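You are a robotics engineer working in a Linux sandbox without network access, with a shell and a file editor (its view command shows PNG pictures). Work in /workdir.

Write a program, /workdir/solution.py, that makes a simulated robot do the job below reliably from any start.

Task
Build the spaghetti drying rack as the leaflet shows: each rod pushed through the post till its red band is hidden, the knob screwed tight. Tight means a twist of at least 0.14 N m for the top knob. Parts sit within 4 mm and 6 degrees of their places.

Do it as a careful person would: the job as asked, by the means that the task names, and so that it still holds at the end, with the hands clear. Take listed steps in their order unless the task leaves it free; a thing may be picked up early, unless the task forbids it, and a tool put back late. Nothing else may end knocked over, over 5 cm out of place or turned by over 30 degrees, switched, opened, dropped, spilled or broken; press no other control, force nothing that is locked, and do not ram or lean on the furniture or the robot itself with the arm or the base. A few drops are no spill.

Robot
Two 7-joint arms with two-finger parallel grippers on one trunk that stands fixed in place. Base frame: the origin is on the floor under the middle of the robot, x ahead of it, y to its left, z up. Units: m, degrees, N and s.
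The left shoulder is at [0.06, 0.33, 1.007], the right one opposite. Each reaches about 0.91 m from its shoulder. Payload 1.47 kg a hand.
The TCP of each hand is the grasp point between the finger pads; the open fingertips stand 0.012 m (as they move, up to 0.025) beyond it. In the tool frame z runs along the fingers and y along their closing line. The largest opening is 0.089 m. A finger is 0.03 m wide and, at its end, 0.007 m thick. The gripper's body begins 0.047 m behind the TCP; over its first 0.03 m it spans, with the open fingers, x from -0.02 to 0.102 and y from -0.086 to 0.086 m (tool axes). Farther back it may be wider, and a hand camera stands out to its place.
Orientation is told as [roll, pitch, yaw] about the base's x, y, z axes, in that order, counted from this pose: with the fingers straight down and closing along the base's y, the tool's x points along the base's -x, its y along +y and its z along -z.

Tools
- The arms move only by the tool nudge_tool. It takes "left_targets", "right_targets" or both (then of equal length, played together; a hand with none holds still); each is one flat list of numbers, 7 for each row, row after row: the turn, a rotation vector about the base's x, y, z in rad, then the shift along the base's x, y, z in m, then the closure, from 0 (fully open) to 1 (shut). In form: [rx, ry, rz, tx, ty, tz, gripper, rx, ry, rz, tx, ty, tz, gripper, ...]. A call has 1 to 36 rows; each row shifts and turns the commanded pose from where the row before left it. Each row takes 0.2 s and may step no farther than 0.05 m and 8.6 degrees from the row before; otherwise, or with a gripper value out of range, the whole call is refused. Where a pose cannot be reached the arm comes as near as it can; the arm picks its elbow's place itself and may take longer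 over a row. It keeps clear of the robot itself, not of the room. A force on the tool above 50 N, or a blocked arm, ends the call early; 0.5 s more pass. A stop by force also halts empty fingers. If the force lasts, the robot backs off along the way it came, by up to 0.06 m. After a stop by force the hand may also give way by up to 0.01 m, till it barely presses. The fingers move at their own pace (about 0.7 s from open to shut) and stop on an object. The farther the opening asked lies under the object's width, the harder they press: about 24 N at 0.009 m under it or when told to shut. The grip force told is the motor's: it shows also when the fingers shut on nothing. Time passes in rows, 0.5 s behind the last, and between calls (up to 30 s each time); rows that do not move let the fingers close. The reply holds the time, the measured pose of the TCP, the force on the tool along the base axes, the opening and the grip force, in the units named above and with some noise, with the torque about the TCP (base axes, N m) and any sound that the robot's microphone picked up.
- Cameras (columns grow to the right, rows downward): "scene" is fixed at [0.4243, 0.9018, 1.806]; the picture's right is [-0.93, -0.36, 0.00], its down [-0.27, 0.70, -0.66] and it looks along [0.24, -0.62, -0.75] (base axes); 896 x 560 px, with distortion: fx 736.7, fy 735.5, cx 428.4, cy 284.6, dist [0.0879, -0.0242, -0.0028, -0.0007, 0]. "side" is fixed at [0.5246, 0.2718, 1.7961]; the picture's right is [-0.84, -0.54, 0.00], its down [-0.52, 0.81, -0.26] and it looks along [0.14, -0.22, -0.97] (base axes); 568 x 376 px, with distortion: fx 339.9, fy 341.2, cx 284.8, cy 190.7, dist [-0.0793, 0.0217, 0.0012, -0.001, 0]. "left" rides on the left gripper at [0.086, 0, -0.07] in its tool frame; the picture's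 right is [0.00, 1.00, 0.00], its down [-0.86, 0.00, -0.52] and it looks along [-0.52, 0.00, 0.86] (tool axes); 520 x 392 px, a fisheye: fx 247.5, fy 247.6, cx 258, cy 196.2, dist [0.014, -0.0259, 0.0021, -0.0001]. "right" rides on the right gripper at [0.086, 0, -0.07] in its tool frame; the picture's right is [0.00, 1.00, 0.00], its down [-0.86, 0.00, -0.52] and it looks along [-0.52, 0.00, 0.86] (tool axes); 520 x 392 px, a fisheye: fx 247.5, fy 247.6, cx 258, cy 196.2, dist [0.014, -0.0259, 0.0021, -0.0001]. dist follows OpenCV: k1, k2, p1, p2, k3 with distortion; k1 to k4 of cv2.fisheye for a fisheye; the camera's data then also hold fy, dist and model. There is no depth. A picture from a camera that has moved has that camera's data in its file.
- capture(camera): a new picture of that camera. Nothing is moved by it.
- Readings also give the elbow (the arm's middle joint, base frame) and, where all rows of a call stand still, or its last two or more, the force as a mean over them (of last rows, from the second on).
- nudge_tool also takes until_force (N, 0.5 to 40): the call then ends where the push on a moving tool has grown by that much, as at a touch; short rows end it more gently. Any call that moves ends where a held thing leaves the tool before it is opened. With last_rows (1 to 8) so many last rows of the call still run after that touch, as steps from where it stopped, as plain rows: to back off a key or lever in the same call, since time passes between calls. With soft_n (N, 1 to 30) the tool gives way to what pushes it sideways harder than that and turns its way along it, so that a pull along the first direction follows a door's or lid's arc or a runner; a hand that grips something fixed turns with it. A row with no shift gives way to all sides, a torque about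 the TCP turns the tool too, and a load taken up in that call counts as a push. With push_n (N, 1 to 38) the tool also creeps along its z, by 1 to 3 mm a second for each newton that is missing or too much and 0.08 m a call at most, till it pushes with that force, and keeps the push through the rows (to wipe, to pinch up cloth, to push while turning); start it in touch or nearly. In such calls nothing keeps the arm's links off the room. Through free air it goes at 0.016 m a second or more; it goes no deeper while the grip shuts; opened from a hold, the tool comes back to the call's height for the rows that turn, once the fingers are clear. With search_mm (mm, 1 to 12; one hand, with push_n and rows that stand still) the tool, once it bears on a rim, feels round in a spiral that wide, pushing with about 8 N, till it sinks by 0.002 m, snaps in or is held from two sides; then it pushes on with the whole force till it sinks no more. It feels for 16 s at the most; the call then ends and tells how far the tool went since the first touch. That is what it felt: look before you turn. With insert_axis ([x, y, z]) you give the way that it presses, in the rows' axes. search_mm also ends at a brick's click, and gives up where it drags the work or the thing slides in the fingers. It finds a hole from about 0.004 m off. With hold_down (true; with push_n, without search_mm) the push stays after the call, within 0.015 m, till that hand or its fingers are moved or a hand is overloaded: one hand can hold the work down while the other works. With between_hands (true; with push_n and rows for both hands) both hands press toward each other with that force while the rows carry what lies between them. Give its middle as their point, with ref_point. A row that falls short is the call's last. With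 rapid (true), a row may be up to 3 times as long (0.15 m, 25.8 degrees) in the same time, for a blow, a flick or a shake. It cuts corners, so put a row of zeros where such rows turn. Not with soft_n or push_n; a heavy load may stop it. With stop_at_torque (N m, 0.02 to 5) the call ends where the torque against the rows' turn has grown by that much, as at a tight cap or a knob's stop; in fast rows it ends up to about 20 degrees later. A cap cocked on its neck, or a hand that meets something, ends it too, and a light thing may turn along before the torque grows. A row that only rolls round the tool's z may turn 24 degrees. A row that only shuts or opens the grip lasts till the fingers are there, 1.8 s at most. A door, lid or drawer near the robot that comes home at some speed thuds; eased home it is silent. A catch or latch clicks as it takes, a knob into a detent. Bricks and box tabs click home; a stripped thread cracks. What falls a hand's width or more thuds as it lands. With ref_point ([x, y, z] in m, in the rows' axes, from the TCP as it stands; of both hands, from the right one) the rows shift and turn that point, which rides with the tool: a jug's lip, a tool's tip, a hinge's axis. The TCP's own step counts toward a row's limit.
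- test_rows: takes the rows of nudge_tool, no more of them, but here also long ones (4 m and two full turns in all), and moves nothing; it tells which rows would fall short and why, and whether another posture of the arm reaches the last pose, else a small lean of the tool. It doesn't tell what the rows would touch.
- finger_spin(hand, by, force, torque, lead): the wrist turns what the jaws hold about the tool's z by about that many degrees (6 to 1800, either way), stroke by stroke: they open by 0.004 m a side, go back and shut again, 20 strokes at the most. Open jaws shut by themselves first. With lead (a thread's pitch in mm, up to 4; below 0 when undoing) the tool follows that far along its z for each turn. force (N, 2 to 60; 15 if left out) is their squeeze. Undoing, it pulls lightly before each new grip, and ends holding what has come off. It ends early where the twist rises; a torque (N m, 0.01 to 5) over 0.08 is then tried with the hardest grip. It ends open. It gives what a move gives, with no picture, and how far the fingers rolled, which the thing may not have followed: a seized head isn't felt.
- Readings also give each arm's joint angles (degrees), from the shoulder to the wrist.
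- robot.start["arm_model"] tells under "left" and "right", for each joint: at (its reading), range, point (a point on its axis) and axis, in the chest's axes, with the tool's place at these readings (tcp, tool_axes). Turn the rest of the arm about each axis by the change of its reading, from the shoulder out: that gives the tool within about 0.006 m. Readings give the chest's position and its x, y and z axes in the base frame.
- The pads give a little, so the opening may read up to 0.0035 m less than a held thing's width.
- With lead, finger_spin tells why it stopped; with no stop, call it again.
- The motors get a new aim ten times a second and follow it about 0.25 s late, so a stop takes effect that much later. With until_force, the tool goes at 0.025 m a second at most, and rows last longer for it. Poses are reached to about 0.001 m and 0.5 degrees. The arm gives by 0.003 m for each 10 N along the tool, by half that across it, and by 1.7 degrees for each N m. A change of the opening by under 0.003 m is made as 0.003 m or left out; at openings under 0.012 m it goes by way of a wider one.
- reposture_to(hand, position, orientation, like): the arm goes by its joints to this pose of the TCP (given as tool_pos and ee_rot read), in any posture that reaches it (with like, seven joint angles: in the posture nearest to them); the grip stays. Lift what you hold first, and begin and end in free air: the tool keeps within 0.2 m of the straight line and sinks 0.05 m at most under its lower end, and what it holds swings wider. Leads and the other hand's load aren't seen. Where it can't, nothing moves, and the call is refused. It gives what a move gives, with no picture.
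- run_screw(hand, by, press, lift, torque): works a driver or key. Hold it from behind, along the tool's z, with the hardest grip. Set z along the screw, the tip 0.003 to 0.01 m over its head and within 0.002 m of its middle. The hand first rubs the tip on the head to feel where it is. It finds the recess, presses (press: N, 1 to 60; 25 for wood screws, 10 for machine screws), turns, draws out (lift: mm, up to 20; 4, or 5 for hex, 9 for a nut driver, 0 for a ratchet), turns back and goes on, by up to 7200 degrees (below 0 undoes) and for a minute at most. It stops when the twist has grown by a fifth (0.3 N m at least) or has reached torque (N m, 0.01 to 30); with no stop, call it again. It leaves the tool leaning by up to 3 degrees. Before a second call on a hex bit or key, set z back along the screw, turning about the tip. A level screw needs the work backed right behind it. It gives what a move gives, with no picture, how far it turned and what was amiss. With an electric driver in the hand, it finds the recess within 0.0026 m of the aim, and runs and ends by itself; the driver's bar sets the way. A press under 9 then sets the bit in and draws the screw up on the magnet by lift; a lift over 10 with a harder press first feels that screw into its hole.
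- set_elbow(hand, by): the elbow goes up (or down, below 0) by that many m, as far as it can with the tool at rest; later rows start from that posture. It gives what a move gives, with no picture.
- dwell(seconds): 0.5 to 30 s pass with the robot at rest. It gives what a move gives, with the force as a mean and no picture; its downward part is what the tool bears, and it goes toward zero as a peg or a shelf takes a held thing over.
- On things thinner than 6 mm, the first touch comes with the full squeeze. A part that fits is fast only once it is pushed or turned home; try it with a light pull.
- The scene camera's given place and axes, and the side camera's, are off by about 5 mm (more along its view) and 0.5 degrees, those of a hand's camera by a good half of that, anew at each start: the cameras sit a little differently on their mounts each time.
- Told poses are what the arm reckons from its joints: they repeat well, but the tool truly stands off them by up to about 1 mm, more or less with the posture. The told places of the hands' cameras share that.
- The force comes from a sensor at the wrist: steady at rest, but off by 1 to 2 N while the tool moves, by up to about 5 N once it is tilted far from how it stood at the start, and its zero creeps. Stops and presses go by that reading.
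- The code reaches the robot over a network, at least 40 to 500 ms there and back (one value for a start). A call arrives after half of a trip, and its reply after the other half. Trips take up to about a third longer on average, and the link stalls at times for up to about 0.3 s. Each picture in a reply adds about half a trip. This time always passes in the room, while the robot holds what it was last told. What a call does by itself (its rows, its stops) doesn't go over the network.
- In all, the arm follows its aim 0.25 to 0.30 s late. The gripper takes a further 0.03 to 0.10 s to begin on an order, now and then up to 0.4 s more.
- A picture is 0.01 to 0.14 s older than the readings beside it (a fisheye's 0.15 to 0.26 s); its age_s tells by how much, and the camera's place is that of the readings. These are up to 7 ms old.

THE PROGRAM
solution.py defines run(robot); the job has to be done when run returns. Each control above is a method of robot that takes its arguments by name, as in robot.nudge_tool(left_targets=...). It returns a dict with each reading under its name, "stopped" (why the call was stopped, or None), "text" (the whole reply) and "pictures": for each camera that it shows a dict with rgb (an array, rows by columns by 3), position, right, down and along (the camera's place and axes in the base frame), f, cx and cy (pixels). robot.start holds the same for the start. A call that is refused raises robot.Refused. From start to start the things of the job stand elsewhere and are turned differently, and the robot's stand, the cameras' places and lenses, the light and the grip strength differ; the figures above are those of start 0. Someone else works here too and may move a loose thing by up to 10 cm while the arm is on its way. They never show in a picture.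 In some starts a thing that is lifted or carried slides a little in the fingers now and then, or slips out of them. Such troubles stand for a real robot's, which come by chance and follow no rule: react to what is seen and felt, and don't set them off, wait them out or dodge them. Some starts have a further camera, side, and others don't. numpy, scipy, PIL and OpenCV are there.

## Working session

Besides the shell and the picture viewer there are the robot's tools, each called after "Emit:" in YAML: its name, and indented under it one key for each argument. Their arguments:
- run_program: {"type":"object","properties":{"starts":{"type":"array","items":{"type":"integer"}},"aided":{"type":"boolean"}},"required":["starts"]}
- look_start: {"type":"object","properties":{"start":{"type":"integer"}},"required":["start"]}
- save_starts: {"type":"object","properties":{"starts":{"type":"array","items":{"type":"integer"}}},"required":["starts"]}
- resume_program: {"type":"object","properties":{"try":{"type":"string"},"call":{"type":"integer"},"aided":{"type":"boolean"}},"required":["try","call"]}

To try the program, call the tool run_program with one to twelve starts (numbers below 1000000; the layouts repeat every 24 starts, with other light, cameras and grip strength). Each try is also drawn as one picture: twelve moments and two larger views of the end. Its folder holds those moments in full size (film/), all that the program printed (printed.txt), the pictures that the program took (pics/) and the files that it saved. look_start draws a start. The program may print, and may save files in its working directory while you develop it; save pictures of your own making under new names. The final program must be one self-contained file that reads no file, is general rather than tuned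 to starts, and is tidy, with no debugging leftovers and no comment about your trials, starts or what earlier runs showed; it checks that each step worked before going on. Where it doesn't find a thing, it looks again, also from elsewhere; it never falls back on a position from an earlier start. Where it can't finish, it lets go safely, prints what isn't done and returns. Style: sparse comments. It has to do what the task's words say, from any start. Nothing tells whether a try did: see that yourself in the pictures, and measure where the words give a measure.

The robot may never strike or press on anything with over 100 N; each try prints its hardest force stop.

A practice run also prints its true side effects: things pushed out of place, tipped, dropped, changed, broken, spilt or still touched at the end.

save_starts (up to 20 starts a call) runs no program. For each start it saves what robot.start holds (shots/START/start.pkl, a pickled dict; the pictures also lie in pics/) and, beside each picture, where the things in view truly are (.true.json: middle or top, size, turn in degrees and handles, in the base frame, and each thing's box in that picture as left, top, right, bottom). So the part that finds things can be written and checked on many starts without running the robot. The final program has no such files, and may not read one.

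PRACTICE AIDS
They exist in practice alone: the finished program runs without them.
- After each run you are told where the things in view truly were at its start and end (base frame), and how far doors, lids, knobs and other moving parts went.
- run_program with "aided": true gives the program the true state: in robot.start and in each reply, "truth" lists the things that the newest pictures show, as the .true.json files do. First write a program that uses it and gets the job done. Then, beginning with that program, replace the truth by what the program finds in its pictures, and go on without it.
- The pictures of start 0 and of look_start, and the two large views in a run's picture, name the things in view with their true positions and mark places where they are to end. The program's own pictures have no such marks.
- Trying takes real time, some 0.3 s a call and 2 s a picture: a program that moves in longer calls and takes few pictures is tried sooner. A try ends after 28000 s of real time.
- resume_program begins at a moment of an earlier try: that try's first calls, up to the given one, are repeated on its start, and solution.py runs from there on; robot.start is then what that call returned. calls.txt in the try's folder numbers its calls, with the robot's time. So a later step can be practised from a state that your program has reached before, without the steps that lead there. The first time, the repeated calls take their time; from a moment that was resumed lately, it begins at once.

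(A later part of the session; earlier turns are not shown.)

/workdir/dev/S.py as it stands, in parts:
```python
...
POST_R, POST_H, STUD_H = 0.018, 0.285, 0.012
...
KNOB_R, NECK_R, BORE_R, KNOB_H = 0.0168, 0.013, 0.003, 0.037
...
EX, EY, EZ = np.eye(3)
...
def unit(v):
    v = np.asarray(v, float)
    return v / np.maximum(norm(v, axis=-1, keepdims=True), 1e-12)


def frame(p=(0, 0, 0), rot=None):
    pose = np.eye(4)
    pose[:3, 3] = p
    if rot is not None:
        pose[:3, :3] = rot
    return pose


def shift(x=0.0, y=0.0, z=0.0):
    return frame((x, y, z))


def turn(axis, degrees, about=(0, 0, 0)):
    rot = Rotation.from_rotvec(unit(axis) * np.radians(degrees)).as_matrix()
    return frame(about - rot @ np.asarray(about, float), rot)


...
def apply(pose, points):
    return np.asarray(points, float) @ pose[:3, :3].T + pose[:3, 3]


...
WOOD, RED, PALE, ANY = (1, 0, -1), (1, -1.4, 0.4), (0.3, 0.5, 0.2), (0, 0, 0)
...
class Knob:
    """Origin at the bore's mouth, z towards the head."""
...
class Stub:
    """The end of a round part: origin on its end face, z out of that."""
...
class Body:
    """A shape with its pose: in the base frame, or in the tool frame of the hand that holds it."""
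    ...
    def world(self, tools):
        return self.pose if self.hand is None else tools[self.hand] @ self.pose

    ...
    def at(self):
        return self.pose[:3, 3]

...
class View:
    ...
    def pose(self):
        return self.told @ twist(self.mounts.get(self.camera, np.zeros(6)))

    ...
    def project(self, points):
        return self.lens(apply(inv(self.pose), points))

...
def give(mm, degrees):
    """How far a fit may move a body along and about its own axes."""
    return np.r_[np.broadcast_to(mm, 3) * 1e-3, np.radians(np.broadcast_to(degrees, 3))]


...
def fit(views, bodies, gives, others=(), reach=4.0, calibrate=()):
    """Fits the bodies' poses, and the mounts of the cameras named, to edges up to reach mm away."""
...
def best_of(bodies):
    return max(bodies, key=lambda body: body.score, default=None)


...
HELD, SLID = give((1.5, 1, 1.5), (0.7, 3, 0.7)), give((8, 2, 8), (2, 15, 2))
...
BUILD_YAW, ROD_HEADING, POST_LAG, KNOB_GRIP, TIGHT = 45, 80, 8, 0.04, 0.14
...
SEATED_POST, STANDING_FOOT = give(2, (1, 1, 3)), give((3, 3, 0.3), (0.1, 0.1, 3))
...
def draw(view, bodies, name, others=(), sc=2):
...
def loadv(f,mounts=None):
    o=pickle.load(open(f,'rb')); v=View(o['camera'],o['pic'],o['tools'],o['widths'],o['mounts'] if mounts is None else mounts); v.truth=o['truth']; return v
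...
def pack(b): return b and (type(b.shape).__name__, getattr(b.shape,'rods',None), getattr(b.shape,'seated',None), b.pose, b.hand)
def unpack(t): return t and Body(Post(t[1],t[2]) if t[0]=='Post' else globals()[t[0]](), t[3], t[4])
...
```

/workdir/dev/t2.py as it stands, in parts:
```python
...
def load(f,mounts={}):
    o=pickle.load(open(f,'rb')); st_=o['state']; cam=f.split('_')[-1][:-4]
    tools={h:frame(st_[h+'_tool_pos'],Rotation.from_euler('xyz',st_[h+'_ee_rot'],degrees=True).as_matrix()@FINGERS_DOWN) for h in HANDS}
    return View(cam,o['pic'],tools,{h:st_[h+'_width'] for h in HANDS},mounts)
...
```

```bash
cd /workdir && sed -n 401,760p src/g_job.py
```

```text
            way, start = self.hole(k)[:3, 2], short_by(entry + 0.004, offset)
            self.go(RIGHT, start, speed=0.04)
            self.home_in(RIGHT, start, apply(rod.pose, (0, 0, ROD_L / 2)), within=0.0006, free=way)
            idle = self.force(RIGHT)
            self.feel(RIGHT, way * 0.016, 4, step=0.002)
            if (self.tool(RIGHT) - start)[:3, 3] @ way > 0.011 and self.slide_rod(rod, idle):
                return self.leave_rod(rod)
            self.go(RIGHT, frame(way * ((start - self.tool(RIGHT))[:3, 3] @ way)) @ self.tool(RIGHT), speed=0.05)
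            self.fit_rack([self.look(hand) for hand in HANDS], reach=5)
        raise Failed('the rod does not go into its hole')

    def slide_rod(self, rod, idle):
        """Slides a held rod along its hole until the band is in the post; idle is the force read in free air."""
        k = self.post.shape.filled
        way = self.hole(k)[:3, 2]

        def left():
            return (self.hole(k) - rod.world(self.tools()))[:3, 3] @ way

        def push(short):
            stops = 0
            for _ in range(4):
                if abs(left() - short) < (0.004 if short else 0.0006) or short and stops == 2:
                    break
                stops += self.feel(RIGHT, way * (left() - short), 12, step=0.005)
                if self.width(RIGHT) < 0.006:
                    raise Failed('the rod slipped out')
                across = np.cross(way, np.cross(self.force(RIGHT) - idle, way))
                if norm(across) > 2:
                    self.move(RIGHT, frame(unit(across) * min(0.0003 * norm(across), 0.0015)) @ self.aim[RIGHT])
            return stops

        push(0.016)
        if left() > 0.05:
            return False
        try:
            self.sight_rod(rod, 2)
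        finally:
            self.checks_due = 2 if push(0) else 0
            self.let_go(rod)
        return True

    def leave_rod(self, rod):
        """Takes the right hand off a rod that is in the post, and looks whether red shows."""
        rods = self.post.shape.rods
        way = self.hole(len(rods))[:3, 2]
        self.loose.remove(rod)
        self.post.shape = Post(rods + [0.0], seated=True)
        self.go(RIGHT, frame(-0.03 * way + 0.04 * EZ) @ self.aim[RIGHT], speed=0.08)
        due, self.checks_due = self.checks_due, 2
        views = [self.look(hand) for hand in HANDS]
        self.fit_rack(views)
        off = band_offset(views, self.post.pose @ hole_frame(len(rods)), [Body(Post(rods, True), self.post.pose)])
        self.post.shape = Post(rods + [off], seated=True)
        if not off and len(rods) + 1 < RODS:
            self.checks_due = due
        self.go(RIGHT, frame(-0.08 * way) @ self.aim[RIGHT])
        self.go_home(RIGHT)

    def see_rod(self, views):
        """Looks for a rod in the lowest empty hole."""
        hole = self.post.pose @ hole_frame(self.post.shape.filled)
        rod = Body(Rod(), hole @ shift(z=band_offset(views, hole, [self.post])))
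        fit(views, [rod], [give((1, 1, 2), (2, 2, 0.1))], self.bodies)
        if rod.score > 0.5:
            self.post.shape = Post(self.post.shape.rods + [apply(inv(hole), rod.at)[2]], seated=True)
            self.loose = [body for body in self.loose if not same_place(body, rod)]
            self.checks_due = 2

    def measure_rods(self):
        """Sees from above how far each rod is off centre."""
        for hand in (RIGHT, LEFT):
            self.rest(hand)
        found = [[] for _ in self.post.shape.rods]
        for view in self.close_views(LEFT, self.post_top() - 0.1 * EZ, 3, depth=0.2, sides=ABOVE):
            self.fit_rack([view], reach=4)
            for k, rod in enumerate(threaded_rods(view, self.post, self.bodies)):
                found[k] += [apply(inv(self.post.pose @ hole_frame(k)), rod.at)[2]] if rod else []
        self.go_home(LEFT)
        if not all(found):
            raise Failed('not all rods are seen in the post')
        self.post.shape = Post([np.median(offsets) for offsets in found], seated=True)

    def centre_rod(self, k, attempt):
        """Takes a rod that is in the post by one end and slides it to the middle."""
        rods = self.post.shape.rods
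        rod = Body(Rod(), self.post.pose @ hole_frame(k) @ shift(z=rods[k]))

        def end_grasp(sense, back=0.0):
            return rod.pose @ axis_grasp(rod, -sense * (ROD_L / 2 - 0.03 + back), sense, 58, corner_depth(58, 0.009))

        def awkward(hand, sense):
            return abs(wrap(azimuth(sense * rod.axis) + 50 * np.sign(HOME[hand][1, 3])))

        ways = [(hand, sense) for hand in HANDS for sense in (1, -1)
                if awkward(hand, sense) < 75 and self.clearance(hand, end_grasp(sense), 0.026) > 0.002
                and self.reaches(hand, end_grasp(sense), end_grasp(sense, 0.06))]
        if not ways:
            raise Failed(f'rod {k + 1} is out of reach')
        hand, sense = sorted(ways, key=lambda way: awkward(*way))[attempt % len(ways)]
        self.grip(hand, 0.026)
        self.travel(hand, end_grasp(sense, 0.06))
        view = self.look(hand)
        self.fit_rack([view], reach=4)
        rod.pose = self.post.pose @ hole_frame(k) @ shift(z=rods[k])
        seen = threaded_rods(view, self.post, self.bodies)[k]
        if seen:
            rod.pose = seen.pose @ shift(z=apply(inv(seen.pose), rod.at)[2])
        way = sense * rod.axis
        self.go(hand, end_grasp(sense, 0.04), speed=0.06)
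        if self.feel(hand, 0.04 * way, 3) or not Rod.grips[0] < self.grip(hand) < Rod.grips[1]:
            raise Failed(f'the fingers missed rod {k + 1}')
        goal = self.tool(hand)[:3, 3] - rods[k] * rod.axis
        self.push_to(hand, lambda: way * ((goal - self.tool(hand)[:3, 3]) @ way))
        self.grip(hand, 0.026)
        self.post.shape = Post(rods[:k] + [0.0] + rods[k + 1:], seated=True)
        self.go(hand, frame(-0.06 * way) @ self.aim[hand], speed=0.06)
        self.free_hand(hand)

    def centre_rods(self):
        self.checks_due -= 1
        for attempt, slack in enumerate((0.0022, 0.0025, 0.003, 0.003)):
            self.measure_rods()
            crooked = [k for k, off in enumerate(self.post.shape.rods) if abs(off) > slack]
            if not crooked:
                self.checks_due = 0
                return
            for k in crooked if attempt < 3 else ():
                self.centre_rod(k, attempt // 2 + 1 - self.checks_due)
        raise Failed('a rod stays off centre')

    def side_view(self):
        """The right hand's pose with its camera level with the post's top."""
        return hand_at(self.post_top() - 0.25 * bearing(ROD_HEADING), ROD_HEADING, 100) @ shift(-0.086, 0, 0.07)

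    def way_to_stud(self, knob):
        """The way from the held knob's mouth to the stud's tip, seen from above and from the side."""
        views = [self.look(hand) for hand in HANDS]
        self.check_hold(knob, views)
        self.fit_rack(views)
        above, beside = (stud_offset(view, self.post, knob, self.bodies) for view in views)
        first, second = (unit(np.cross(EZ, self.post_top() - view.pose[:3, 3])) for view in views)
        return np.linalg.solve([first, second, EZ], [above @ first, beside @ second, beside[2]])

    def set_knob(self):
        if self.foot_hold() is None:
            self.turn_for_hold()
        knob = self.ready_knob()
        self.make_way(LEFT)
        self.take(LEFT, knob, [self.knob_grasp(knob)], 0.056)
        self.travel(LEFT, facing(self.post.pose @ shift(z=POST_H + STUD_H + 0.018), knob.pose, 0))
        self.travel(RIGHT, self.side_view())
        self.way_to_stud(knob)
        self.go(LEFT, facing(self.post.pose @ shift(z=POST_H + STUD_H + 0.005), knob.pose, 0), speed=0.05)
        for offset in RING:
            for _ in range(4):
                miss = self.way_to_stud(knob) + (*np.multiply(offset, 0.0008), 0)
                if norm(miss[:2]) < 0.0003:
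                    break
                self.home_in(LEFT, frame(miss) @ self.tool(LEFT), knob.at, within=0.0002, free=-EZ)
            self.feel(LEFT, (0, 0, miss[2] - 0.009), 4, step=0.002)
            if self.way_to_stud(knob)[2] > 0.003:
                self.let_go(knob)
                self.knob = self.add(knob)
                return
            self.go(LEFT, shift(z=0.004) @ self.tool(LEFT), speed=0.04)
        raise Failed('the knob does not go on its stud')

    def foot_end(self, arm):
        heading = azimuth(self.base.axis) + arm
        return hand_at(self.base.at - 0.118 * bearing(heading) + 0.021 * EZ, heading, 66, 0.018)

    def foot_hold(self):
        """The arm of the feet whose end the right hand can take, as its angle from the lower foot."""
        for arm in sorted((0, 90, 180, 270), key=lambda arm: abs(wrap(azimuth(self.base.axis) + arm - FOOT_HEADING))):
            back = frame(-0.06 * bearing(azimuth(self.base.axis) + arm))
            poses = [self.foot_end(arm), back @ self.foot_end(arm)]
            if all(self.fits(RIGHT, pose, 0.07) for pose in poses) and self.reaches(RIGHT, *poses):
                return arm
        return None

    def turn_for_hold(self):
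        """Turns the rack until a foot points to where the right hand has room."""
        self.make_way(LEFT)
        need = wrap(FOOT_HEADING - 5 - azimuth(self.base.axis), 90)
        self.hold_post(azimuth(self.hole(RODS - 1)[:3, 2]))
        self.spin_rack(need + np.sign(need) * POST_LAG, self.lift)
        self.rest(LEFT)

    def hold_feet(self):
        """Takes the end of a foot with the right hand, so that the rack cannot turn; gives the way back."""
        self.grip(RIGHT, 0.07)
        arm = self.foot_hold()
        if arm is None:
            raise Failed('the feet are out of reach')
        back = -0.06 * bearing(azimuth(self.base.axis) + arm)
        self.travel(RIGHT, frame(back + 0.03 * EZ) @ self.foot_end(arm))
        self.fit_rack([self.look(hand) for hand in HANDS])
        self.go(RIGHT, frame(back + 0.03 * EZ) @ self.foot_end(arm), speed=0.08)
        self.feel(RIGHT, -0.028 * EZ, 8, step=0.005)
        if self.feel(RIGHT, -back, 8, step=0.005) or not Cross.grips[0] < self.grip(RIGHT) < Cross.grips[1]:
            raise Failed('the fingers missed the foot')
        return frame(back + 0.004 * EZ)

    def tighten_knob(self):
        height = self.knob.at[2] - self.post_top()[2] + KNOB_GRIP
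        if norm(self.aim[LEFT][:3, 3] - self.over_post(0, height)[:3, 3]) > 0.01:
            self.grip(LEFT, 0.06)
            self.travel(LEFT, self.over_post(0, height + 0.028))
        back = self.hold_feet()
        self.fit_rack([self.look(LEFT)])
        for _ in range(8):
            self.go(LEFT, self.over_post(azimuth(self.aim[LEFT][:3, 0]), max(height, KNOB_GRIP)), speed=0.04)
            self.call('finger_spin', hand=LEFT, by=720, lead=1.0, torque=1.5 * TIGHT)
            self.aim[LEFT], self.closure[LEFT] = self.tool(LEFT), 1 - self.width(LEFT) / OPEN
            height, twisted = self.aim[LEFT][2, 3] - self.post_top()[2], 'rose to the torque' in self.text
            if twisted:
                break
        self.grip(LEFT, 0.056)
        self.grip(RIGHT, 0.07)
        self.go(RIGHT, back @ self.aim[RIGHT], speed=0.08)
        self.move(LEFT, self.over_post(azimuth(self.aim[LEFT][:3, 0]), height + 0.035), speed=0.08)
        self.travel(RIGHT, self.side_view())
        views = [self.look(hand) for hand in HANDS]
        self.fit_rack(views)
        self.see_knob(views)
        if not (twisted and self.knob and stud_offset(views[1], self.post, self.knob, self.bodies)[2] > STUD_H - 0.002):
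            raise Failed('the knob is not screwed down')
        self.tight, self.checks_due = True, 2

    def see_knob(self, views):
        """Looks for the knob on the stud."""
        if self.knob:
            self.built.remove(self.knob)
        knob = Body(Knob(), self.post.pose @ shift(z=POST_H + 0.003))
        fit(views, [knob], [give((2, 2, 5), (2, 2, 0.1))], self.bodies, reach=5)
        self.knob = self.add(knob) if knob.score > 0.5 else None

    def survey(self, thorough):
        """Finds out afresh how far the rack is built and where the other parts lie."""
        views = [self.look(camera) for camera in (*HANDS, 'scene')]
        if self.base:
            self.find_rack(views)
        points = self.lost[-2:] + [np.array([0.68, y, 0]) for y in (0.3, -0.3) if thorough]
        for point in points:
            hand = LEFT if point[1] > 0 else RIGHT
            views += self.close_views(hand, np.array([min(point[0], 0.75), point[1], self.table]), 2, depth=0.2)
            self.go_home(hand)
        if self.base and isinstance(self.base.shape, LowerFoot):
            self.see_cross(views)
        elif self.base and not self.post:
            self.see_post(views)
        elif self.post and self.post.shape.filled < RODS:
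            self.see_rod(views)
        elif self.post and not self.tight:
            self.approach(RIGHT, self.side_view())
            self.see_knob([self.look(RIGHT)])
            self.go_home(RIGHT)
        done = (self.base, self.base and isinstance(self.base.shape, Cross), self.post, self.knob)
        kinds = [kind for kind, built in zip((LowerFoot, UpperFoot, Post, Knob), done) if not built]
        self.loose, self.lost = self.parts((Rod, *kinds)), []
        if self.loose:
            fit(views, self.loose, [resting_give(body) for body in self.loose], self.built)
        self.loose = [body for body in self.loose if body.score > 0.6]
        self.find_loose(views, [kind() for kind in kinds])
        for reach in (6, 3) if self.loose else ():
            fit(views, self.loose, [resting_give(body) for body in self.loose], self.built, reach)
        self.loose = [body for body in self.loose if body.score > 0.42]

    def sees_rack(self, views):
        try:
            self.fit_rack(views, reach=8)
        except Failed:
            return False
        return all(body.score > 0.35 for body in (self.base, self.post) if body)

    def find_rack(self, views):
        """Finds what is built again, also where it has been shifted or has come apart."""
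        if self.sees_rack(views):
            return
        found = isinstance(self.base.shape, Cross) and find_bars(views, self.table, [self.base.shape], [])
        if found:
            turned = wrap(azimuth(found[0].axis) - azimuth(self.base.axis), 90 if self.post else 180)
            move = frame((found[0].at - self.base.at) * (1, 1, 0)) @ turn(EZ, turned, self.base.at)
            for body in self.built:
                body.pose = move @ body.pose
            self.site = self.base.at
        if self.post:
            self.post.pose = upright(self.base.at + FOOT_H * EZ, azimuth(self.post.pose[:3, 0]))
        if self.sees_rack(views) or self.post and self.post.shape.filled:
            return
        self.base, self.post = self.base if found else None, None
        self.built = [self.base] if found else []

    def next_step(self):
        if self.bare is None:
            return 'finding the parts', self.first_look
        if not self.base:
            return 'the lower foot', self.lay_lower_foot
        if isinstance(self.base.shape, LowerFoot):
            return 'the upper foot', self.cross_upper_foot
        if not self.post:
            return 'the post', self.stand_post
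        if self.checks_due:
            return f'centring the rods up to rod {self.post.shape.filled}', self.centre_rods
        if self.post.shape.filled < RODS:
            return f'rod {self.post.shape.filled + 1}', self.push_rod
        if not self.knob:
            return 'the knob', self.set_knob
        return ('tightening the knob', self.tighten_knob) if not self.tight else (None, None)

    def clear_hands(self):
        for hand in (RIGHT, LEFT):
            try:
                self.free_hand(hand)
            except self.mishaps as trouble:
                print(f'Clearing the hands: {trouble}.')

    def build(self):
        """Works through the leaflet; after a step that failed it frees the hands and looks again."""
        tries, troubles = {}, 0
        while True:
            name, step = self.next_step()
            tries[name] = tries.get(name, 0) + 1
            if step is None or tries[name] > 7:
                return name
            try:
                step()
                troubles = 0
            except self.mishaps as trouble:
                print(f'Trouble with {name}: {trouble}.')
                troubles += 1
                self.clear_hands()
                try:
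                    if self.bare is not None:
                        self.survey(thorough=troubles > 1)
                except self.mishaps as trouble:
                    print(f'Looking again: {trouble}.')


def run(robot):
    job = Job(robot)
    try:
        left = job.build()
    finally:
        job.clear_hands()
    crooked = [k + 1 for k, off in enumerate(job.post.shape.rods if job.post else ()) if abs(off) > 0.003]
    if crooked:
        print(f'Not done: rods {crooked} are off centre.')
    if left:
        print(f'Not done: {left} and what follows it.')
    if not left and not crooked:
        print('The rack is built and the knob is tight.')
```

```bash
cd /workdir && cp -r src src_030 && cat dev/devtail.py && cat dev/y6.py && cat dev/short.sh dev/tr.sh dev/mk.sh && tail -n 60 dev/S.py | grep -n "^def " ; ls dev
```

```text
# ======== dev helpers
import pickle, time, os
np.set_printoptions(precision=4, suppress=True, linewidth=170)
def draw(view, bodies, name, others=(), sc=2):
    im = cv2.resize(view.rgb[:, :, ::-1], None, fx=sc, fy=sc, interpolation=cv2.INTER_CUBIC)
    cam = view.pose
    solids = view.solids + [(b.world(view.tools) @ at, half) for b in list(bodies)+list(others) for at, half in b.shape.solids]
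    for b in bodies:
        w = b.world(view.tools); e = b.shape.edges(apply(inv(w), cam[:3, 3])); P = apply(w, e[:, :3]); h = hidden(P, cam[:3, 3], solids)
        for u, hh in zip(view.project(P), h):
            if not hh and abs(u).max()<3000:
                c=np.round(u * sc + (sc-1)/2).astype(int)
                if sc>1: cv2.circle(im, tuple(c), 1, (255, 255, 0), -1)
                elif 0<=c[0]<im.shape[1] and 0<=c[1]<im.shape[0]: im[c[1],c[0]]=(255,255,0)
    if name: cv2.imwrite(name, im)
    return im
def desc(T):
    return f"p{np.round(T[:3,3]*1000,1)} xaz{azimuth(T[:3,0]):.1f} z{np.round(T[:3,2],3)}"
def rel(T):
    v=untwist(T); return f"{np.round(v[:3]*1000,1)}mm {np.round(np.degrees(v[3:]),1)}deg"
def st(A,h,t=''):
    r=A.reading; print(f"{t} t{r['time_s']} {r[h+'_tool_pos']} {r[h+'_ee_rot']} F{r[h+'_contact_force']} T{r[h+'_wrist_torque']} w{r[h+'_width']} g{r[h+'_gripper_force']}", 'STOP' if A.stopped else '')
_look=Arms.look; _call=Arms.call; _n=[0,0]
def look(self,camera):
    n=_n[1]; v=_look(self,camera); _n[0]+=1; self.truth=self.reading.get('truth'); v.n=_n[0]
    if _n[1]>n+1: print(f'  v{v.n} took {_n[1]-n} pictures')
    pickle.dump(dict(camera=camera,pic=self.reading['pictures'][camera],tools=v.tools,widths=v.widths,truth=self.truth,mounts=dict(self.mounts)),open(f'v{_n[0]:03d}.pkl','wb'))
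    return v
def call(self,control,**kw):
    _n[1]+=1
    r=_call(self,control,**kw)
    extra=[l for l in self.text.split('\n') if not l.startswith(('left_','right_','chest','time_s')) and 'joints allow' not in l and 'stops so far' not in l and l!=self.stopped and l.strip()]
    if control=='capture': return r
    if (self.stopped and "as much as was asked" not in self.stopped) or extra: print(f"  [call {_n[1]} {control} t{self.reading['time_s']}]",self.stopped or "",extra or "",*[np.round(self.reading[h+"_joint angles"]).astype(int).tolist() for h in HANDS if "reach" in self.text and h+"_targets" in kw])
    return r
Arms.look=look; Arms.call=call
def loadv(f,mounts=None):
    o=pickle.load(open(f,'rb')); v=View(o['camera'],o['pic'],o['tools'],o['widths'],o['mounts'] if mounts is None else mounts); v.truth=o['truth']; return v
def tru(A,name):
    return [t for t in (A.truth or []) if t['name']==name and 'centre' in t]
def trs(A,*names):
    print('   truth',[(t['name'],t['centre'],t.get('yaw'),t.get('tilt')) for n in names for t in tru(A,n)])
def terr(b,truth,tools):
    n={'feet':'lower foot','post':'rack post','rod':'drying rod','knob':'top knob'}.get(b.shape.name,b.shape.name)
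    c=apply(b.world(tools),(0,0,b.shape.middle)); T=[t for t in truth or [] if t['name']==n and 'centre' in t]
    if not T: return '?'
    return np.round(min((c-t['centre'] for t in T),key=norm)*1e3).astype(int).tolist()
_play=Arms.play; _feel=Arms.feel; _ch=Workshop.check_hold; _fr=Job.fit_rack; _rf=Workshop.refit; _cs=Job.choose_site
def feel(self,hand,way,force,step=.004):
    a=self.tool(hand); r=_feel(self,hand,way,force,step); print(f'  feel {hand} {norm(way)*1e3:.0f} went {norm((self.tool(hand)-a)[:3,3])*1e3:.1f} {r} F{self.force(hand)}'); return r
def ch(self,body,views=None):
    old=body.pose
    try: _ch(self,body,views)
    finally: print(f'  v{_n[0]} hold {body.shape.name} {body.score:.2f} moved {rel(inv(body.pivot())@inv(old)@body.pose@body.pivot())} err {terr(body,self.truth,self.tools())} w{self.width(body.hand)}')
def fr(self,views,reach=3):
    old=[b.pose for b in (self.base,self.post) if b]
    try: _fr(self,views,reach)
    finally: print(f'  v{_n[0]} rack',*[f'{b.score:.2f} {rel(inv(o)@b.pose)} err {terr(b,self.truth,self.tools())};' for b,o in zip((self.base,self.post),old)], f'tilt {angle(self.post.axis,EZ):.1f}' if self.post else '')
def rf(self,views,body,**k):
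    old=body.pose
    try: _rf(self,views,body,**k)
    finally: print(f'  v{_n[0]} refit {body.shape.name} {body.score:.2f} {rel(inv(old)@body.pose)} err {terr(body,self.truth,self.tools())}')
def cs(self):
    _cs(self); print('  site',self.site,'room',self.room([b for b in self.loose if isinstance(b.shape,(LowerFoot,Knob))])[0][tuple(np.round((self.site-GRID[0,0])[:2]/CELL).astype(int))])
Arms.feel=feel; Workshop.check_hold=ch; Job.fit_rack=fr; Workshop.refit=rf; Job.choose_site=cs
_sv=Job.survey
def sv(self,thorough):
    try: _sv(self,thorough)
    finally: print(f'  v{_n[0]} survey',[(b.shape.name[:3],round(b.score,2),terr(b,self.truth,self.tools())) for b in self.bodies if b.shape.name!='rod' or b.score<.8], 'rods',sum(b.shape.name=='rod' for b in self.loose))
Job.survey=sv
import builtins,sys,traceback
_run=run
def run(robot):
    log=open('log.txt','w'); pr=builtins.print; g=globals()
    g['print']=lambda *a,**k:(pr(*a,**k,file=log),log.flush())
    t=time.time()
    try: _run(robot)
    except Exception: print(traceback.format_exc()[-900:])
    print('real',round(time.time()-t)); 
    pr(open('log.txt').read().strip().split('\n')[-2][:200])
_ns=Job.next_step; _bo=band_offset; _sp=Job.spin_rack; _ka=knob_at; _dn=Workshop.draw_near; _so=stud_offset; _mr=Job.measure_rods; _gh=Workshop.go_home; _rp=Arms.repose; _cr=Job.centre_rod; _br=Job.bring; _tr=threaded_rods
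def pack(b): return b and (type(b.shape).__name__, getattr(b.shape,'rods',None), getattr(b.shape,'seated',None), b.pose, b.hand)
def unpack(t): return t and Body(Post(t[1],t[2]) if t[0]=='Post' else globals()[t[0]](), t[3], t[4])
KEEP='mounts aim closure came_from table table_edge bare site tight checks_due lift lost'.split()
def ns(self):
    r=_ns(self); print('STEP',r[0],self.reading['time_s'],'call',_n[1])
    if self.bare is not None:
        pickle.dump(dict({k:getattr(self,k) for k in KEEP},loose=[pack(b) for b in self.loose],rack=[pack(b) for b in (self.base,self.post,self.knob)],start={k:v for k,v in self.robot.start.items() if k not in('pictures','truth')}),open(f"s{self.reading['time_s']:.0f}.pkl",'wb'))
    return r
def restore(robot,path):
    S=pickle.load(open(path,'rb')); now=dict(robot.start)
    for k,v in S['start'].items(): robot.start.setdefault(k,v)
    J=Job(robot)
    for k in KEEP: setattr(J,k,S.get(k,getattr(J,k)))
    J.table_edge=GRID[(J.bare[:, abs(GRID[0, :, 1]) < 0.4].mean(1) > 0.5).argmax(), 0, 0]
    J.loose=[unpack(t) for t in S['loose']]; J.base,J.post,J.knob=[unpack(t) for t in S['rack']]; J.built=[b for b in (J.base,J.post,J.knob) if b]
    return J
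def true_offs(J):
    T=[t for t in J.truth or [] if 'centre' in t]; p=[t for t in T if t['name']=='rack post']; o=[]
    for k in range(J.post.shape.filled if p else 0):
        h=J.post.pose@hole_frame(k); c=[np.array(t['centre']) for t in T if t['name']=='drying rod' and abs(t['centre'][2]-h[2,3])<.009]
        o.append(round(float((c[0]-p[0]['centre']-J.post.axis*(h[2,3]-p[0]['centre'][2]))@h[:3,2]*1e3),1) if c else None)
    return o
def band_offset(*a):
    r=_bo(*a); print(f'  band {r*1e3:.0f}'); return r
def stud_offset(view,*a):
    r=_so(view,*a); print(f'    stud {view.camera} {np.round(r*1e3,1)}'); return r
def threaded_rods(view,post,known):
    r=_tr(view,post,known); print(f'    v{view.n} rods',*[f'{apply(inv(post.pose@hole_frame(k)),b.at)[2]*1e3:.1f}' if b else '-' for k,b in enumerate(r)]); return r
def mr(self):
    try: _mr(self)
    finally: print('  offs',np.round(np.array(self.post.shape.rods)*1e3,1),'true',true_offs(self))
def cr(self,k,a):
    print('  centre',k+1); _cr(self,k,a)
def sp(self,d,lift=0):
    a=azimuth(self.post.pose[:3,0])
    try: return _sp(self,d,lift)
    finally: print(f'  spin {d:.0f} lift {lift} -> {wrap(azimuth(self.post.pose[:3,0])-a):.0f}; hand {azimuth(self.aim[LEFT][:3,0]):.0f}')
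def knob_at(*a):
    r=_ka(*a); print(f'  knob_at {r.score:.2f} mid {np.round(r.middle,3)} axis {np.round(r.axis,2)}'); return r
def dn(self,body):
    print('  draw_near',body.shape.name,np.round(body.middle,3)); return _dn(self,body)
def br(self,body,*a):
    print('  bring',body.shape.name,np.round(body.middle,3),round(azimuth(body.axis))); return _br(self,body,*a)
def rp(self,hand,goal):
    j=self.joints(hand); r=_rp(self,hand,goal); print('  repose',hand,r,j.astype(int).tolist(),self.joints(hand).astype(int).tolist()); return r
Job.next_step=ns; Job.spin_rack=sp; Workshop.draw_near=dn; Job.measure_rods=mr; Job.centre_rod=cr; Job.bring=br; Arms.repose=rp
from S import *
import S
St=pickle.load(open('../runs/030_start132/s1038.pkl','rb')); base,post,_=[unpack(t) for t in St['rack']]
vl=loadv('../runs/030_start132/v156.pkl'); v=loadv('../runs/030_start132/v157.pkl'); ims=[]
for _ in range(3): fit([vl,v],[base,post],[STANDING_FOOT,SEATED_POST],[],3)
print(apply(post.pose,POST_H*EZ))
for dx in (0.596,0.597):
    knob=Body(Knob(),inv(v.tools[LEFT])@frame((dx,0.054,1.089-.0185-.001)),LEFT)
    top = Body(Stub(POST_R, 0.04, WOOD), post.pose @ shift(z=POST_H)); neck = Body(Stub(NECK_R, 0.013, RED), knob.world(v.tools) @ turn(EX, 180))
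    fit([v], [top, neck], [give(2, 0.3)] * 2, [base,post,knob], reach=3)
    print(top.at,neck.at,top.score,neck.score)
    im=draw(v,[top,neck],None,[post,knob],sc=8); c=(v.project(top.at[None])[0]*8).astype(int); ims.append(im[c[1]-250:c[1]+200,c[0]-225:c[0]+225])
cv2.imwrite('v/a.png',np.hstack(ims))
#!/bin/sh
# short.sh folder from to [width]
sed -n "$2,$3p" runs/$1/log.txt | sed -e 's/mm \[/ [/g' -e 's/deg / /g' -e 's/  */ /g' -e 's/\[ /[/g' -e 's/ \]/]/g' -e 's/-0\. /0 /g' -e 's/-0\.\]/0]/g' -e 's/0\. /0 /g' -e 's/0\.\]/0]/g' -e 's/, /,/g' -e 's/; the commanded pose is now the measured one//' | cut -c1-${4:-170}
#!/bin/sh
# tr.sh run [width]: trouble lines of a batch
for d in runs/$1_*; do echo "== $d $(tail -1 $d/log.txt)"; grep -nE "^Trouble|^Clearing|^Looking|Error|\[call|draw_near|rise|band -?[1-9]" $d/log.txt | sed -e 's/; the commanded pose is now the measured one//' -e 's/approached as far as the arm can//' -e 's/(1 is at the shoulder)//' -e 's/nudge_tool //' | cut -c1-${2:-150} | head -${3:-14}; done
#!/bin/sh
# mk.sh [extra files]: builds solution.py from src + extras
cd /workdir; cat src/*.py dev/devtail.py > dev/S.py
if [ $# -gt 0 ]; then cat dev/S.py "$@" > solution.py; else cat src/*.py > solution.py; fi
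6:def run(robot):
15:def pack(b): return b and (type(b.shape).__name__, getattr(b.shape,'rods',None), getattr(b.shape,'seated',None), b.pose, b.hand)
16:def unpack(t): return t and Body(Post(t[1],t[2]) if t[0]=='Post' else globals()[t[0]](), t[3], t[4])
18:def ns(self):
23:def restore(robot,path):
31:def true_offs(J):
37:def band_offset(*a):
39:def stud_offset(view,*a):
41:def threaded_rods(view,post,known):
43:def mr(self):
46:def cr(self,k,a):
48:def sp(self,d,lift=0):
52:def knob_at(*a):
54:def dn(self,body):
56:def br(self,body,*a):
58:def rp(self,hand,goal):
S.py
base.py
c1.py
c2.py
cam.py
crop.py
devtail.py
empty.py
j1.py
k1.py
kin.py
meas.py
mk.sh
mont.py
pv.py
rods.py
short.sh
show.py
t1.py
t10.py
t11.py
t2.py
t3.py
t4.py
t5.py
t50.py
t51.py
t52.py
t53.py
t54.py
t6.py
t7.py
t8.py
t9.py
tr.sh
truth.py
tv.py
v
x1.py
x2.py
x20.py
x3.py
x4.py
x5.py
x6.py
x7.py
x8.py
x9.py
y1.py
y2.py
y3.py
y4.py
y5.py
y6.py
y7.py
y8.py
y9.py
```

```bash
cd /workdir && grep -n "STEP the knob" runs/030_start132/log.txt; n=$(grep -n "STEP the knob" runs/030_start132/log.txt | head -1 | cut -d: -f1); sh dev/short.sh 030_start132 $n $((n+50)) 140; ls runs/030_start132 | head -50 | tr '\n' ' '; du -sh runs; df -h /workdir | tail -1
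```

```text
264:STEP the knob 1037.7 call 515
461:STEP the knob 1444.2 call 799
656:STEP the knob 1924.9 call 1118
STEP the knob 1037.7 call 515
 knob_at 0.81 mid [0.532 0.438 0.757] axis [-0.04 0.02 1.]
 v147 refit knob 0.83 [-1.3 0 -0.3] [0 0 0] err [0,1,-1]
 v148 refit knob 0.74 [-0.2 0.2 -0.2] [0 0 0] err [0,1,-1]
 feel left 30 went 30.0 False F[0.6 0.5 0]
 v149 hold knob 0.79 moved [-1.2 -0.8 0.6] [-0.1 -1.7 0] err [-2,1,-2] w0.0336
 v151 hold knob 0.66 moved [1.4 -0.1 -1.7] [0 -0.1 0] err [-1,0,-1] w0.0336
 v151 rack 0.88 [-1.8 -0.1 0.1] [0 0 0] err [-1,1,-1]; 0.82 [-1.3 -0.6 -0.5] [0 0.3 0] err [-1,0,-2]; tilt 0.4
 stud left [-1.5 -0.5 -20.3]
 stud right [0.5 -0.6 -20.3]
 v153 hold knob 0.65 moved [0.5 0 -0.2] [0 -0.9 0] err [0,1,-1] w0.0336
 v153 rack 0.89 [-0.4 -0.1 0.1] [0 0 0.1] err [-1,1,-1]; 0.81 [-0.2 -0.3 0] [-0.1 0.1 0.1] err [-1,0,-2]; tilt 0.5
 stud left [-0.9 0.1 -5.4]
 stud right [1.4 -0.1 -4.9]
 v155 hold knob 0.65 moved [0.4 -0.3 -0.5] [0.1 0.3 0] err [1,0,-1] w0.0336
 v155 rack 0.89 [0.1 0 0.1] [0 0 0] err [-1,1,-1]; 0.80 [0 0 0] [0 0 0] err [-1,0,-2]; tilt 0.5
 stud left [-2.5 -0.6 -5.8]
 stud right [0 -0.7 -5.5]
 v157 hold knob 0.65 moved [-0.2 0.4 0.2] [-0.1 0.3 0] err [1,1,-1] w0.0336
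 v157 rack 0.90 [-0.1 0 0] [0 0 0] err [-1,1,-1]; 0.80 [0 0.1 0] [0 0 0] err [-1,0,-2]; tilt 0.5
 stud left [-2.4 0.3 -5.8]
 stud right [0 0.1 -5.4]
 feel left 14 went 5.3 True F[1.4 1.1 0.6]
 v159 hold knob 0.57 moved [0.2 -0.4 0.1] [0 0.5 0] err [0,1,-1] w0.0336
 v159 rack 0.88 [0 -0.1 0.1] [0 0 0] err [-1,1,0]; 0.77 [-0.1 -0.1 0] [0 0.1 0] err [-1,0,-2]; tilt 0.6
 stud left [-1.7 0.3 -0.3]
 stud right [0.3 0.6 -1.1]
 v161 hold knob 0.66 moved [-0.4 -0.2 0] [0.1 -0.7 0] err [0,1,-1] w0.0336
 v161 rack 0.92 [0 0.2 0] [0 0 0.1] err [-1,1,0]; 0.80 [-0.1 -0.4 -0.1] [-0.2 -0.1 0.1] err [-1,0,-2]; tilt 0.6
 stud left [-1.9 0.6 -4.5]
 stud right [0.3 0.8 -4.4]
 v163 hold knob 0.68 moved [-0.1 0.2 0.1] [0.1 0.1 0] err [0,1,-1] w0.0336
 v163 rack 0.89 [0 0 0] [0 0 0] err [-1,1,0]; 0.80 [0.1 0.3 0.1] [0.1 0 0] err [-1,0,-2]; tilt 0.5
 stud left [-1.7 0.2 -4.]
 stud right [0.3 0.4 -4.3]
 feel left 13 went 4.1 True F[1.1 0.6 -0.2]
 v165 hold knob 0.62 moved [-0.1 0.2 0.2] [0 0.4 0] err [-1,1,-1] w0.0336
 v165 rack 0.90 [0 -0.1 0.1] [0 0 0] err [-1,1,0]; 0.79 [-0.1 -0.3 0] [0 0 0] err [-1,0,-2]; tilt 0.6
 stud left [-2.7 -0.1 -0.6]
 stud right [0 0.3 -1.1]
 v167 hold knob 0.64 moved [0.4 0 -0.4] [0 -0.5 0] err [1,1,-1] w0.0336
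 v167 rack 0.89 [0 -0.1 0.1] [0 0 0] err [-1,1,0]; 0.80 [0.1 0.1 0] [0.1 0 0] err [-1,0,-2]; tilt 0.5
 stud left [-2.2 0 -4.3]
 stud right [0.1 -0.2 -4.3]
 v169 hold knob 0.68 moved [-0.1 0.2 0.2] [0.1 -0.5 0] err [0,1,-1] w0.0336
 v169 rack 0.90 [0 -0.1 0.1] [0 0 0] err [-1,1,0]; 0.79 [-0.1 -0.5 0] [-0.1 0 0] err [-1,0,-2]; tilt 0.6
 stud left [-2.7 0.4 -4.3]
 stud right [-0.5 0.9 -4.3]
 v171 hold knob 0.66 moved [0.1 -0.1 0] [0.1 0.6 0] err [0,1,-1] w0.0336
 v171 rack 0.90 [0 0.1 0] [0 0 0] err [-1,1,0]; 0.82 [0.1 0.6 0] [0.1 0 0] err [-1,0,-2]; tilt 0.5
 stud left [-3.2 0.2 -4.4]
calls.txt film film.png log.txt pics printed.txt s1006.pkl s1038.pkl s1444.pkl s190.pkl s1925.pkl s2019.pkl s2206.pkl s2289.pkl s245.pkl s315.pkl s420.pkl s492.pkl s567.pkl s640.pkl s714.pkl s791.pkl s83.pkl s860.pkl s931.pkl solution.py v001.pkl v002.pkl v003.pkl v004.pkl v005.pkl v006.pkl v007.pkl v008.pkl v009.pkl v010.pkl v011.pkl v012.pkl v013.pkl v014.pkl v015.pkl v016.pkl v017.pkl v018.pkl v019.pkl v020.pkl v021.pkl v022.pkl v023.pkl v024.pkl 12G	runs
/dev/vda        252G   14G   69G  17% /
```

```bash
cd /workdir/dev && cat > z1.py <<'EOF'
from S import *
import S,glob,re,sys
def cases(run):
    L=open(run+'/log.txt').read().split('\n'); out=[]; st=None
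    for i,l in enumerate(L):
        m=re.match(r'STEP the knob ([\d.]+)',l)
        if m: st=f"{run}/s{float(m[1]):.0f}.pkl"
        if l.startswith('    stud left') and st:
            n=int(re.match(r'\s+v(\d+)',L[i-1])[1]); nxt=L[i+2] if i+2<len(L) else ''
            out.append((st,n,nxt.startswith('STEP tight'),l.strip()[10:],L[i+1].strip()[11:]))
    return out
def setup(run,st,n):
    St=pickle.load(open(st,'rb')); base,post,_=[unpack(t) for t in St['rack']]
    vs=[loadv(f'{run}/v{k:03d}.pkl') for k in (n-1,n)]
    t=[t for t in vs[1].truth if t['name']=='rack post' and 'centre' in t]
    for r in (6,3,3): fit(vs,[base,post],[STANDING_FOOT,SEATED_POST],[],r)
    knob=Body(Knob(),turn(EX,180)@shift(z=-KNOB_GRIP+0.0),LEFT)
    knob.pose=shift(z=KNOB_GRIP)@turn(EX,180)
    for r in (4,3,3): fit(vs,[knob],[HELD],[base,post],r)
    return vs,base,post,knob
if __name__=='__main__':
    D=[]
    for run in sorted(glob.glob('../runs/029_*')+glob.glob('../runs/030_*')):
        C=cases(run)
        for j,(st,n,seated,a,b) in enumerate(C):
            if seated or j in (1,2,3):
                vs,base,post,knob=setup(run,st,n)
                D.append((run,n,seated,pack(base),pack(post),pack(knob)))
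                print(run[-8:],n,seated,a,b,round(knob.score,2),flush=True)
    pickle.dump(D,open('v/stud.pkl','wb'))
EOF
time python3 z1.py | grep True
```

```text
start120 182 True [ 0.6 -0.   6.3] [0.4 0.2 5.4] 0.68
start121 158 True [ 1.6 -0.2  8.2] [0.6 1.1 8. ] 0.7
start122 149 True [-0.2 -1.8  5.4] [0.3 0.4 5.5] 0.71
start123 164 True [ 0.4 -0.2  6.3] [-0.  -0.9  5.4] 0.73
start124 153 True [ 0.9 -1.8  7.1] [ 0.4 -0.1  7.7] 0.66
start125 175 True [ 0.2 -0.5  6. ] [ 0.7 -0.2  5.8] 0.71
start126 156 True [ 0.5 -0.4  6.6] [-0.  -0.2  6.9] 0.76
start127 157 True [0.8 1.  7. ] [0.5 0.2 5.7] 0.69
start128 170 True [-0.4  0.8  4.2] [0.5 0.8 4.6] 0.7
start129 152 True [ 1.1 -0.5  7.2] [2.7 0.4 7.4] 0.79
start130 138 True [ 1.1 -0.3  7.5] [ 0.5 -0.2  6.8] 0.79
start131 138 True [0.3 0.1 6.5] [0.2 0.  5.7] 0.73
start132 357 True [ 0.4 -0.4  6.1] [ 2.5 -0.1  5.3] 0.63
start133 161 True [ 0.9 -0.2  6.6] [0.8 0.1 5.5] 0.6
start134 144 True [ 0.2 -0.1  4.8] [ 0.8 -0.1  5.3] 0.69
start135 172 True [-0.9  0.9  4.6] [ 1.9 -0.9  5.5] 0.67
start136 212 True [0.2 0.  5.4] [0.4 0.2 5. ] 0.7
start137 180 True [ 0.6 -0.2  6.6] [ 0.3 -0.1  6. ] 0.62
start138 193 True [ 0.7 -0.2  7. ] [ 2.4 -0.   6.1] 0.73
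start139 258 True [-0.  -0.4  5.3] [-1.3 -0.2  5.5] 0.72
start140 220 True [ 0.5 -0.   6.9] [-0.1 -0.1  5.7] 0.74
start141 150 True [ 1.  -0.2  7. ] [-0.4  0.4  6.1] 0.81
start142 138 True [0.6 0.1 6.5] [-0.   0.3  5.3] 0.71
start143 149 True [ 0.9 -0.2  6.6] [ 0.  -0.4  4.9] 0.64
real	0m13.779s
user	0m13.652s
sys	0m0.110s
```

```bash
cd /workdir/dev && cat > z2.py <<'EOF'
from S import *
import S,sys
D=pickle.load(open('v/stud.pkl','rb'))
def stub(view,shape,pose,known,reach,shifts):
    across=unit(np.cross(EZ,pose[:3,3]-view.pose[:3,3]))
    ends=[Body(shape,frame(s*1e-3*across)@pose) for s in shifts]
    for end in ends: fit([view],[end],[give(2,0.3)],known,reach=reach)
    return best_of(ends)
def so(view,post,knob,known,reach,shifts,c1,c2):
    top=stub(view,Stub(POST_R,0.04,c1),post.pose@shift(z=POST_H),known,reach,shifts)
    neck=stub(view,Stub(NECK_R,0.013,c2),knob.world(view.tools)@turn(EX,180),known,reach,shifts)
    return apply(top.pose,STUD_H*EZ)-neck.at,top.score,neck.score
V=[(3,(0,),WOOD,RED),(1.5,(-2,-1,0,1,2),WOOD,RED),(2,(-2,0,2),WOOD,RED),(1.5,(-2,-1,0,1,2),ANY,RED),(1.5,(-2,-1,0,1,2),ANY,ANY)]
R=[]
for run,n,seated,b,p,k in D:
    if not seated: continue
    base,post,knob=map(unpack,(b,p,k)); vs=[loadv(f'{run}/v{i:03d}.pkl') for i in (n-1,n)]
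    row=[]; txt=''
    for v in vs:
        a=unit(np.cross(EZ,apply(post.pose,POST_H*EZ)-v.pose[:3,3]))
        for var in V:
            o,s1,s2=so(v,post,knob,[base,post,knob],*var); row.append(o@a*1e3); txt+=f'{o@a*1e3:5.1f}({s1*10:.0f}{s2*10:.0f})'
        txt+=' |'
    R.append(row); print(run[-3:],txt)
print(np.sqrt((np.array(R)**2).mean(0)))
EOF
time python3 z2.py
```

```text
120   0.1(86)  0.1(86)  0.0(86)  0.0(86)  0.1(86) | -0.3(109) -0.3(109) -0.3(109) -0.3(109) -0.4(109) |
121   0.3(86)  0.5(86)  0.6(86)  0.6(86)  0.4(86) | -0.4(89) -0.3(89) -0.3(89) -0.3(99) -0.3(99) |
122   1.9(66)  0.3(77)  0.3(77)  0.2(87)  0.2(87) | -0.2(99) -0.3(99) -0.3(99) -0.3(99) -0.3(910) |
123   0.2(87)  0.4(87)  0.2(87)  0.3(87)  0.3(87) | -0.1(108) -0.0(109) -0.0(109) -0.1(109) -0.1(1010) |
124   1.9(87) -0.0(87) -0.0(87)  0.0(87)  0.0(87) | -0.2(69) -0.2(69) -0.1(79) -0.2(99) -0.2(99) |
125   0.5(87)  0.5(87)  0.5(87)  0.5(87) -0.7(87) | -0.7(77) -0.4(99) -0.4(99) -0.4(99) -0.4(910) |
126   0.4(97)  0.4(97)  0.3(97)  0.4(97)  0.4(97) | -0.0(87) -0.2(87)  0.0(87) -0.3(87) -0.3(87) |
127  -0.9(76) -1.0(76)  0.5(76) -1.0(86) -1.2(86) | -0.4(99) -0.4(99) -0.4(99) -0.5(99) -0.5(99) |
128  -0.7(66)  0.7(76)  0.8(76)  0.7(76)  0.6(77) | -0.3(97) -0.4(97) -0.5(97) -0.3(97) -0.3(97) |
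129   0.4(87)  0.5(87)  0.4(87)  0.4(87)  0.4(87) | -2.6(79) -0.2(99) -0.3(99) -0.2(109) -0.3(1010) |
130   0.3(88)  0.3(88)  0.3(88)  0.3(88)  0.3(88) | -0.5(89) -0.5(99) -0.5(99) -0.5(89) -0.5(89) |
131  -0.2(87) -0.1(87) -0.2(87) -0.1(87) -0.1(87) | -0.2(98) -0.2(98) -0.2(98) -0.2(98) -0.2(98) |
132   0.4(77)  0.2(87)  0.2(87)  0.2(87)  0.2(87) | -2.3(89) -0.1(99) -0.1(99) -0.1(99) -0.1(97) |
133   0.3(77)  0.4(87)  0.3(87)  0.3(87)  0.3(87) | -0.5(1010) -0.5(1010) -0.5(1010) -0.5(1010) -0.5(1010) |
134   0.5(86) -0.0(86)  0.3(96) -0.1(86)  0.3(86) | -0.3(88) -0.2(88) -0.2(88) -0.2(88) -0.2(88) |
135  -1.0(87) -0.9(87) -1.0(87) -1.0(87) -1.0(87) | -2.0(98)  0.2(97)  0.2(97)  0.2(97)  0.2(97) |
136   0.1(76)  0.3(76) -0.2(76)  0.1(76) -0.5(75) | -0.4(99) -0.4(910) -0.4(910) -0.4(910) -0.4(910) |
137   0.1(86) -0.1(86) -0.1(86)  0.0(86) -2.1(87) | -0.3(97) -0.3(97) -0.3(97) -0.3(97) -0.5(910) |
138   0.2(98)  0.2(98)  0.1(98)  0.1(98)  0.2(98) | -2.4(89) -2.5(89) -2.7(89) -2.5(89) -2.5(89) |
139   0.3(87)  0.4(87)  0.4(87)  0.3(87)  0.3(88) |  1.3(97) -0.9(99)  1.4(97) -1.0(99) -1.0(99) |
140  -0.1(86)  0.6(86)  0.6(86)  0.6(86)  0.2(86) | -0.1(1010) -0.1(1010) -0.2(109) -0.1(1010) -0.1(1010) |
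141   0.2(78)  0.1(78)  0.1(78)  0.3(78)  0.2(78) |  0.4(98)  0.1(109)  0.0(99)  0.1(99)  0.1(99) |
142   0.0(77)  0.0(77)  0.0(77)  0.1(87)  0.1(87) | -2.2(88)  0.2(88)  0.1(88)  0.2(88)  0.1(88) |
143   0.1(76)  0.4(77)  0.3(76)  0.2(87)  0.0(86) | -0.1(107) -0.1(108) -0.1(108) -0.1(98) -0.1(98) |
[0.6712 0.4318 0.3991 0.4296 0.6161 1.1297 0.611  0.686  0.6146 0.6231]
real	0m9.754s
user	0m9.876s
sys	0m0.067s
```

```bash
cd /workdir/dev && cat > z3.py <<'EOF'
from S import *
import S,sys
exec(open('z2.py').read().split('V=[')[0])
ims=[]
for tag,cam in (('138',1),('139',1),('135',0),('127',0)):
  for run,n,seated,b,p,k in D:
    if not seated or not run.endswith(tag): continue
    base,post,knob=map(unpack,(b,p,k)); v=loadv(f'{run}/v{n-1+cam:03d}.pkl'); known=[base,post,knob]
    top=stub(v,Stub(POST_R,0.04,WOOD),post.pose@shift(z=POST_H),known,1.5,(-2,-1,0,1,2))
    neck=stub(v,Stub(NECK_R,0.013,RED),knob.world(v.tools)@turn(EX,180),known,1.5,(-2,-1,0,1,2))
    sc=8 if cam else 4
    c=(v.project(top.at[None])[0]*sc).astype(int)
    a=draw(v,[top,neck],None,[post,knob],sc=sc); b_=draw(v,[],None,[],sc=sc)
    ims.append(np.vstack([x[c[1]-220:c[1]+180,c[0]-190:c[0]+190] for x in (a,b_)]))
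cv2.imwrite('v/a.png',np.hstack(ims))
EOF
python3 z3.py
```

```text
(no output)
```

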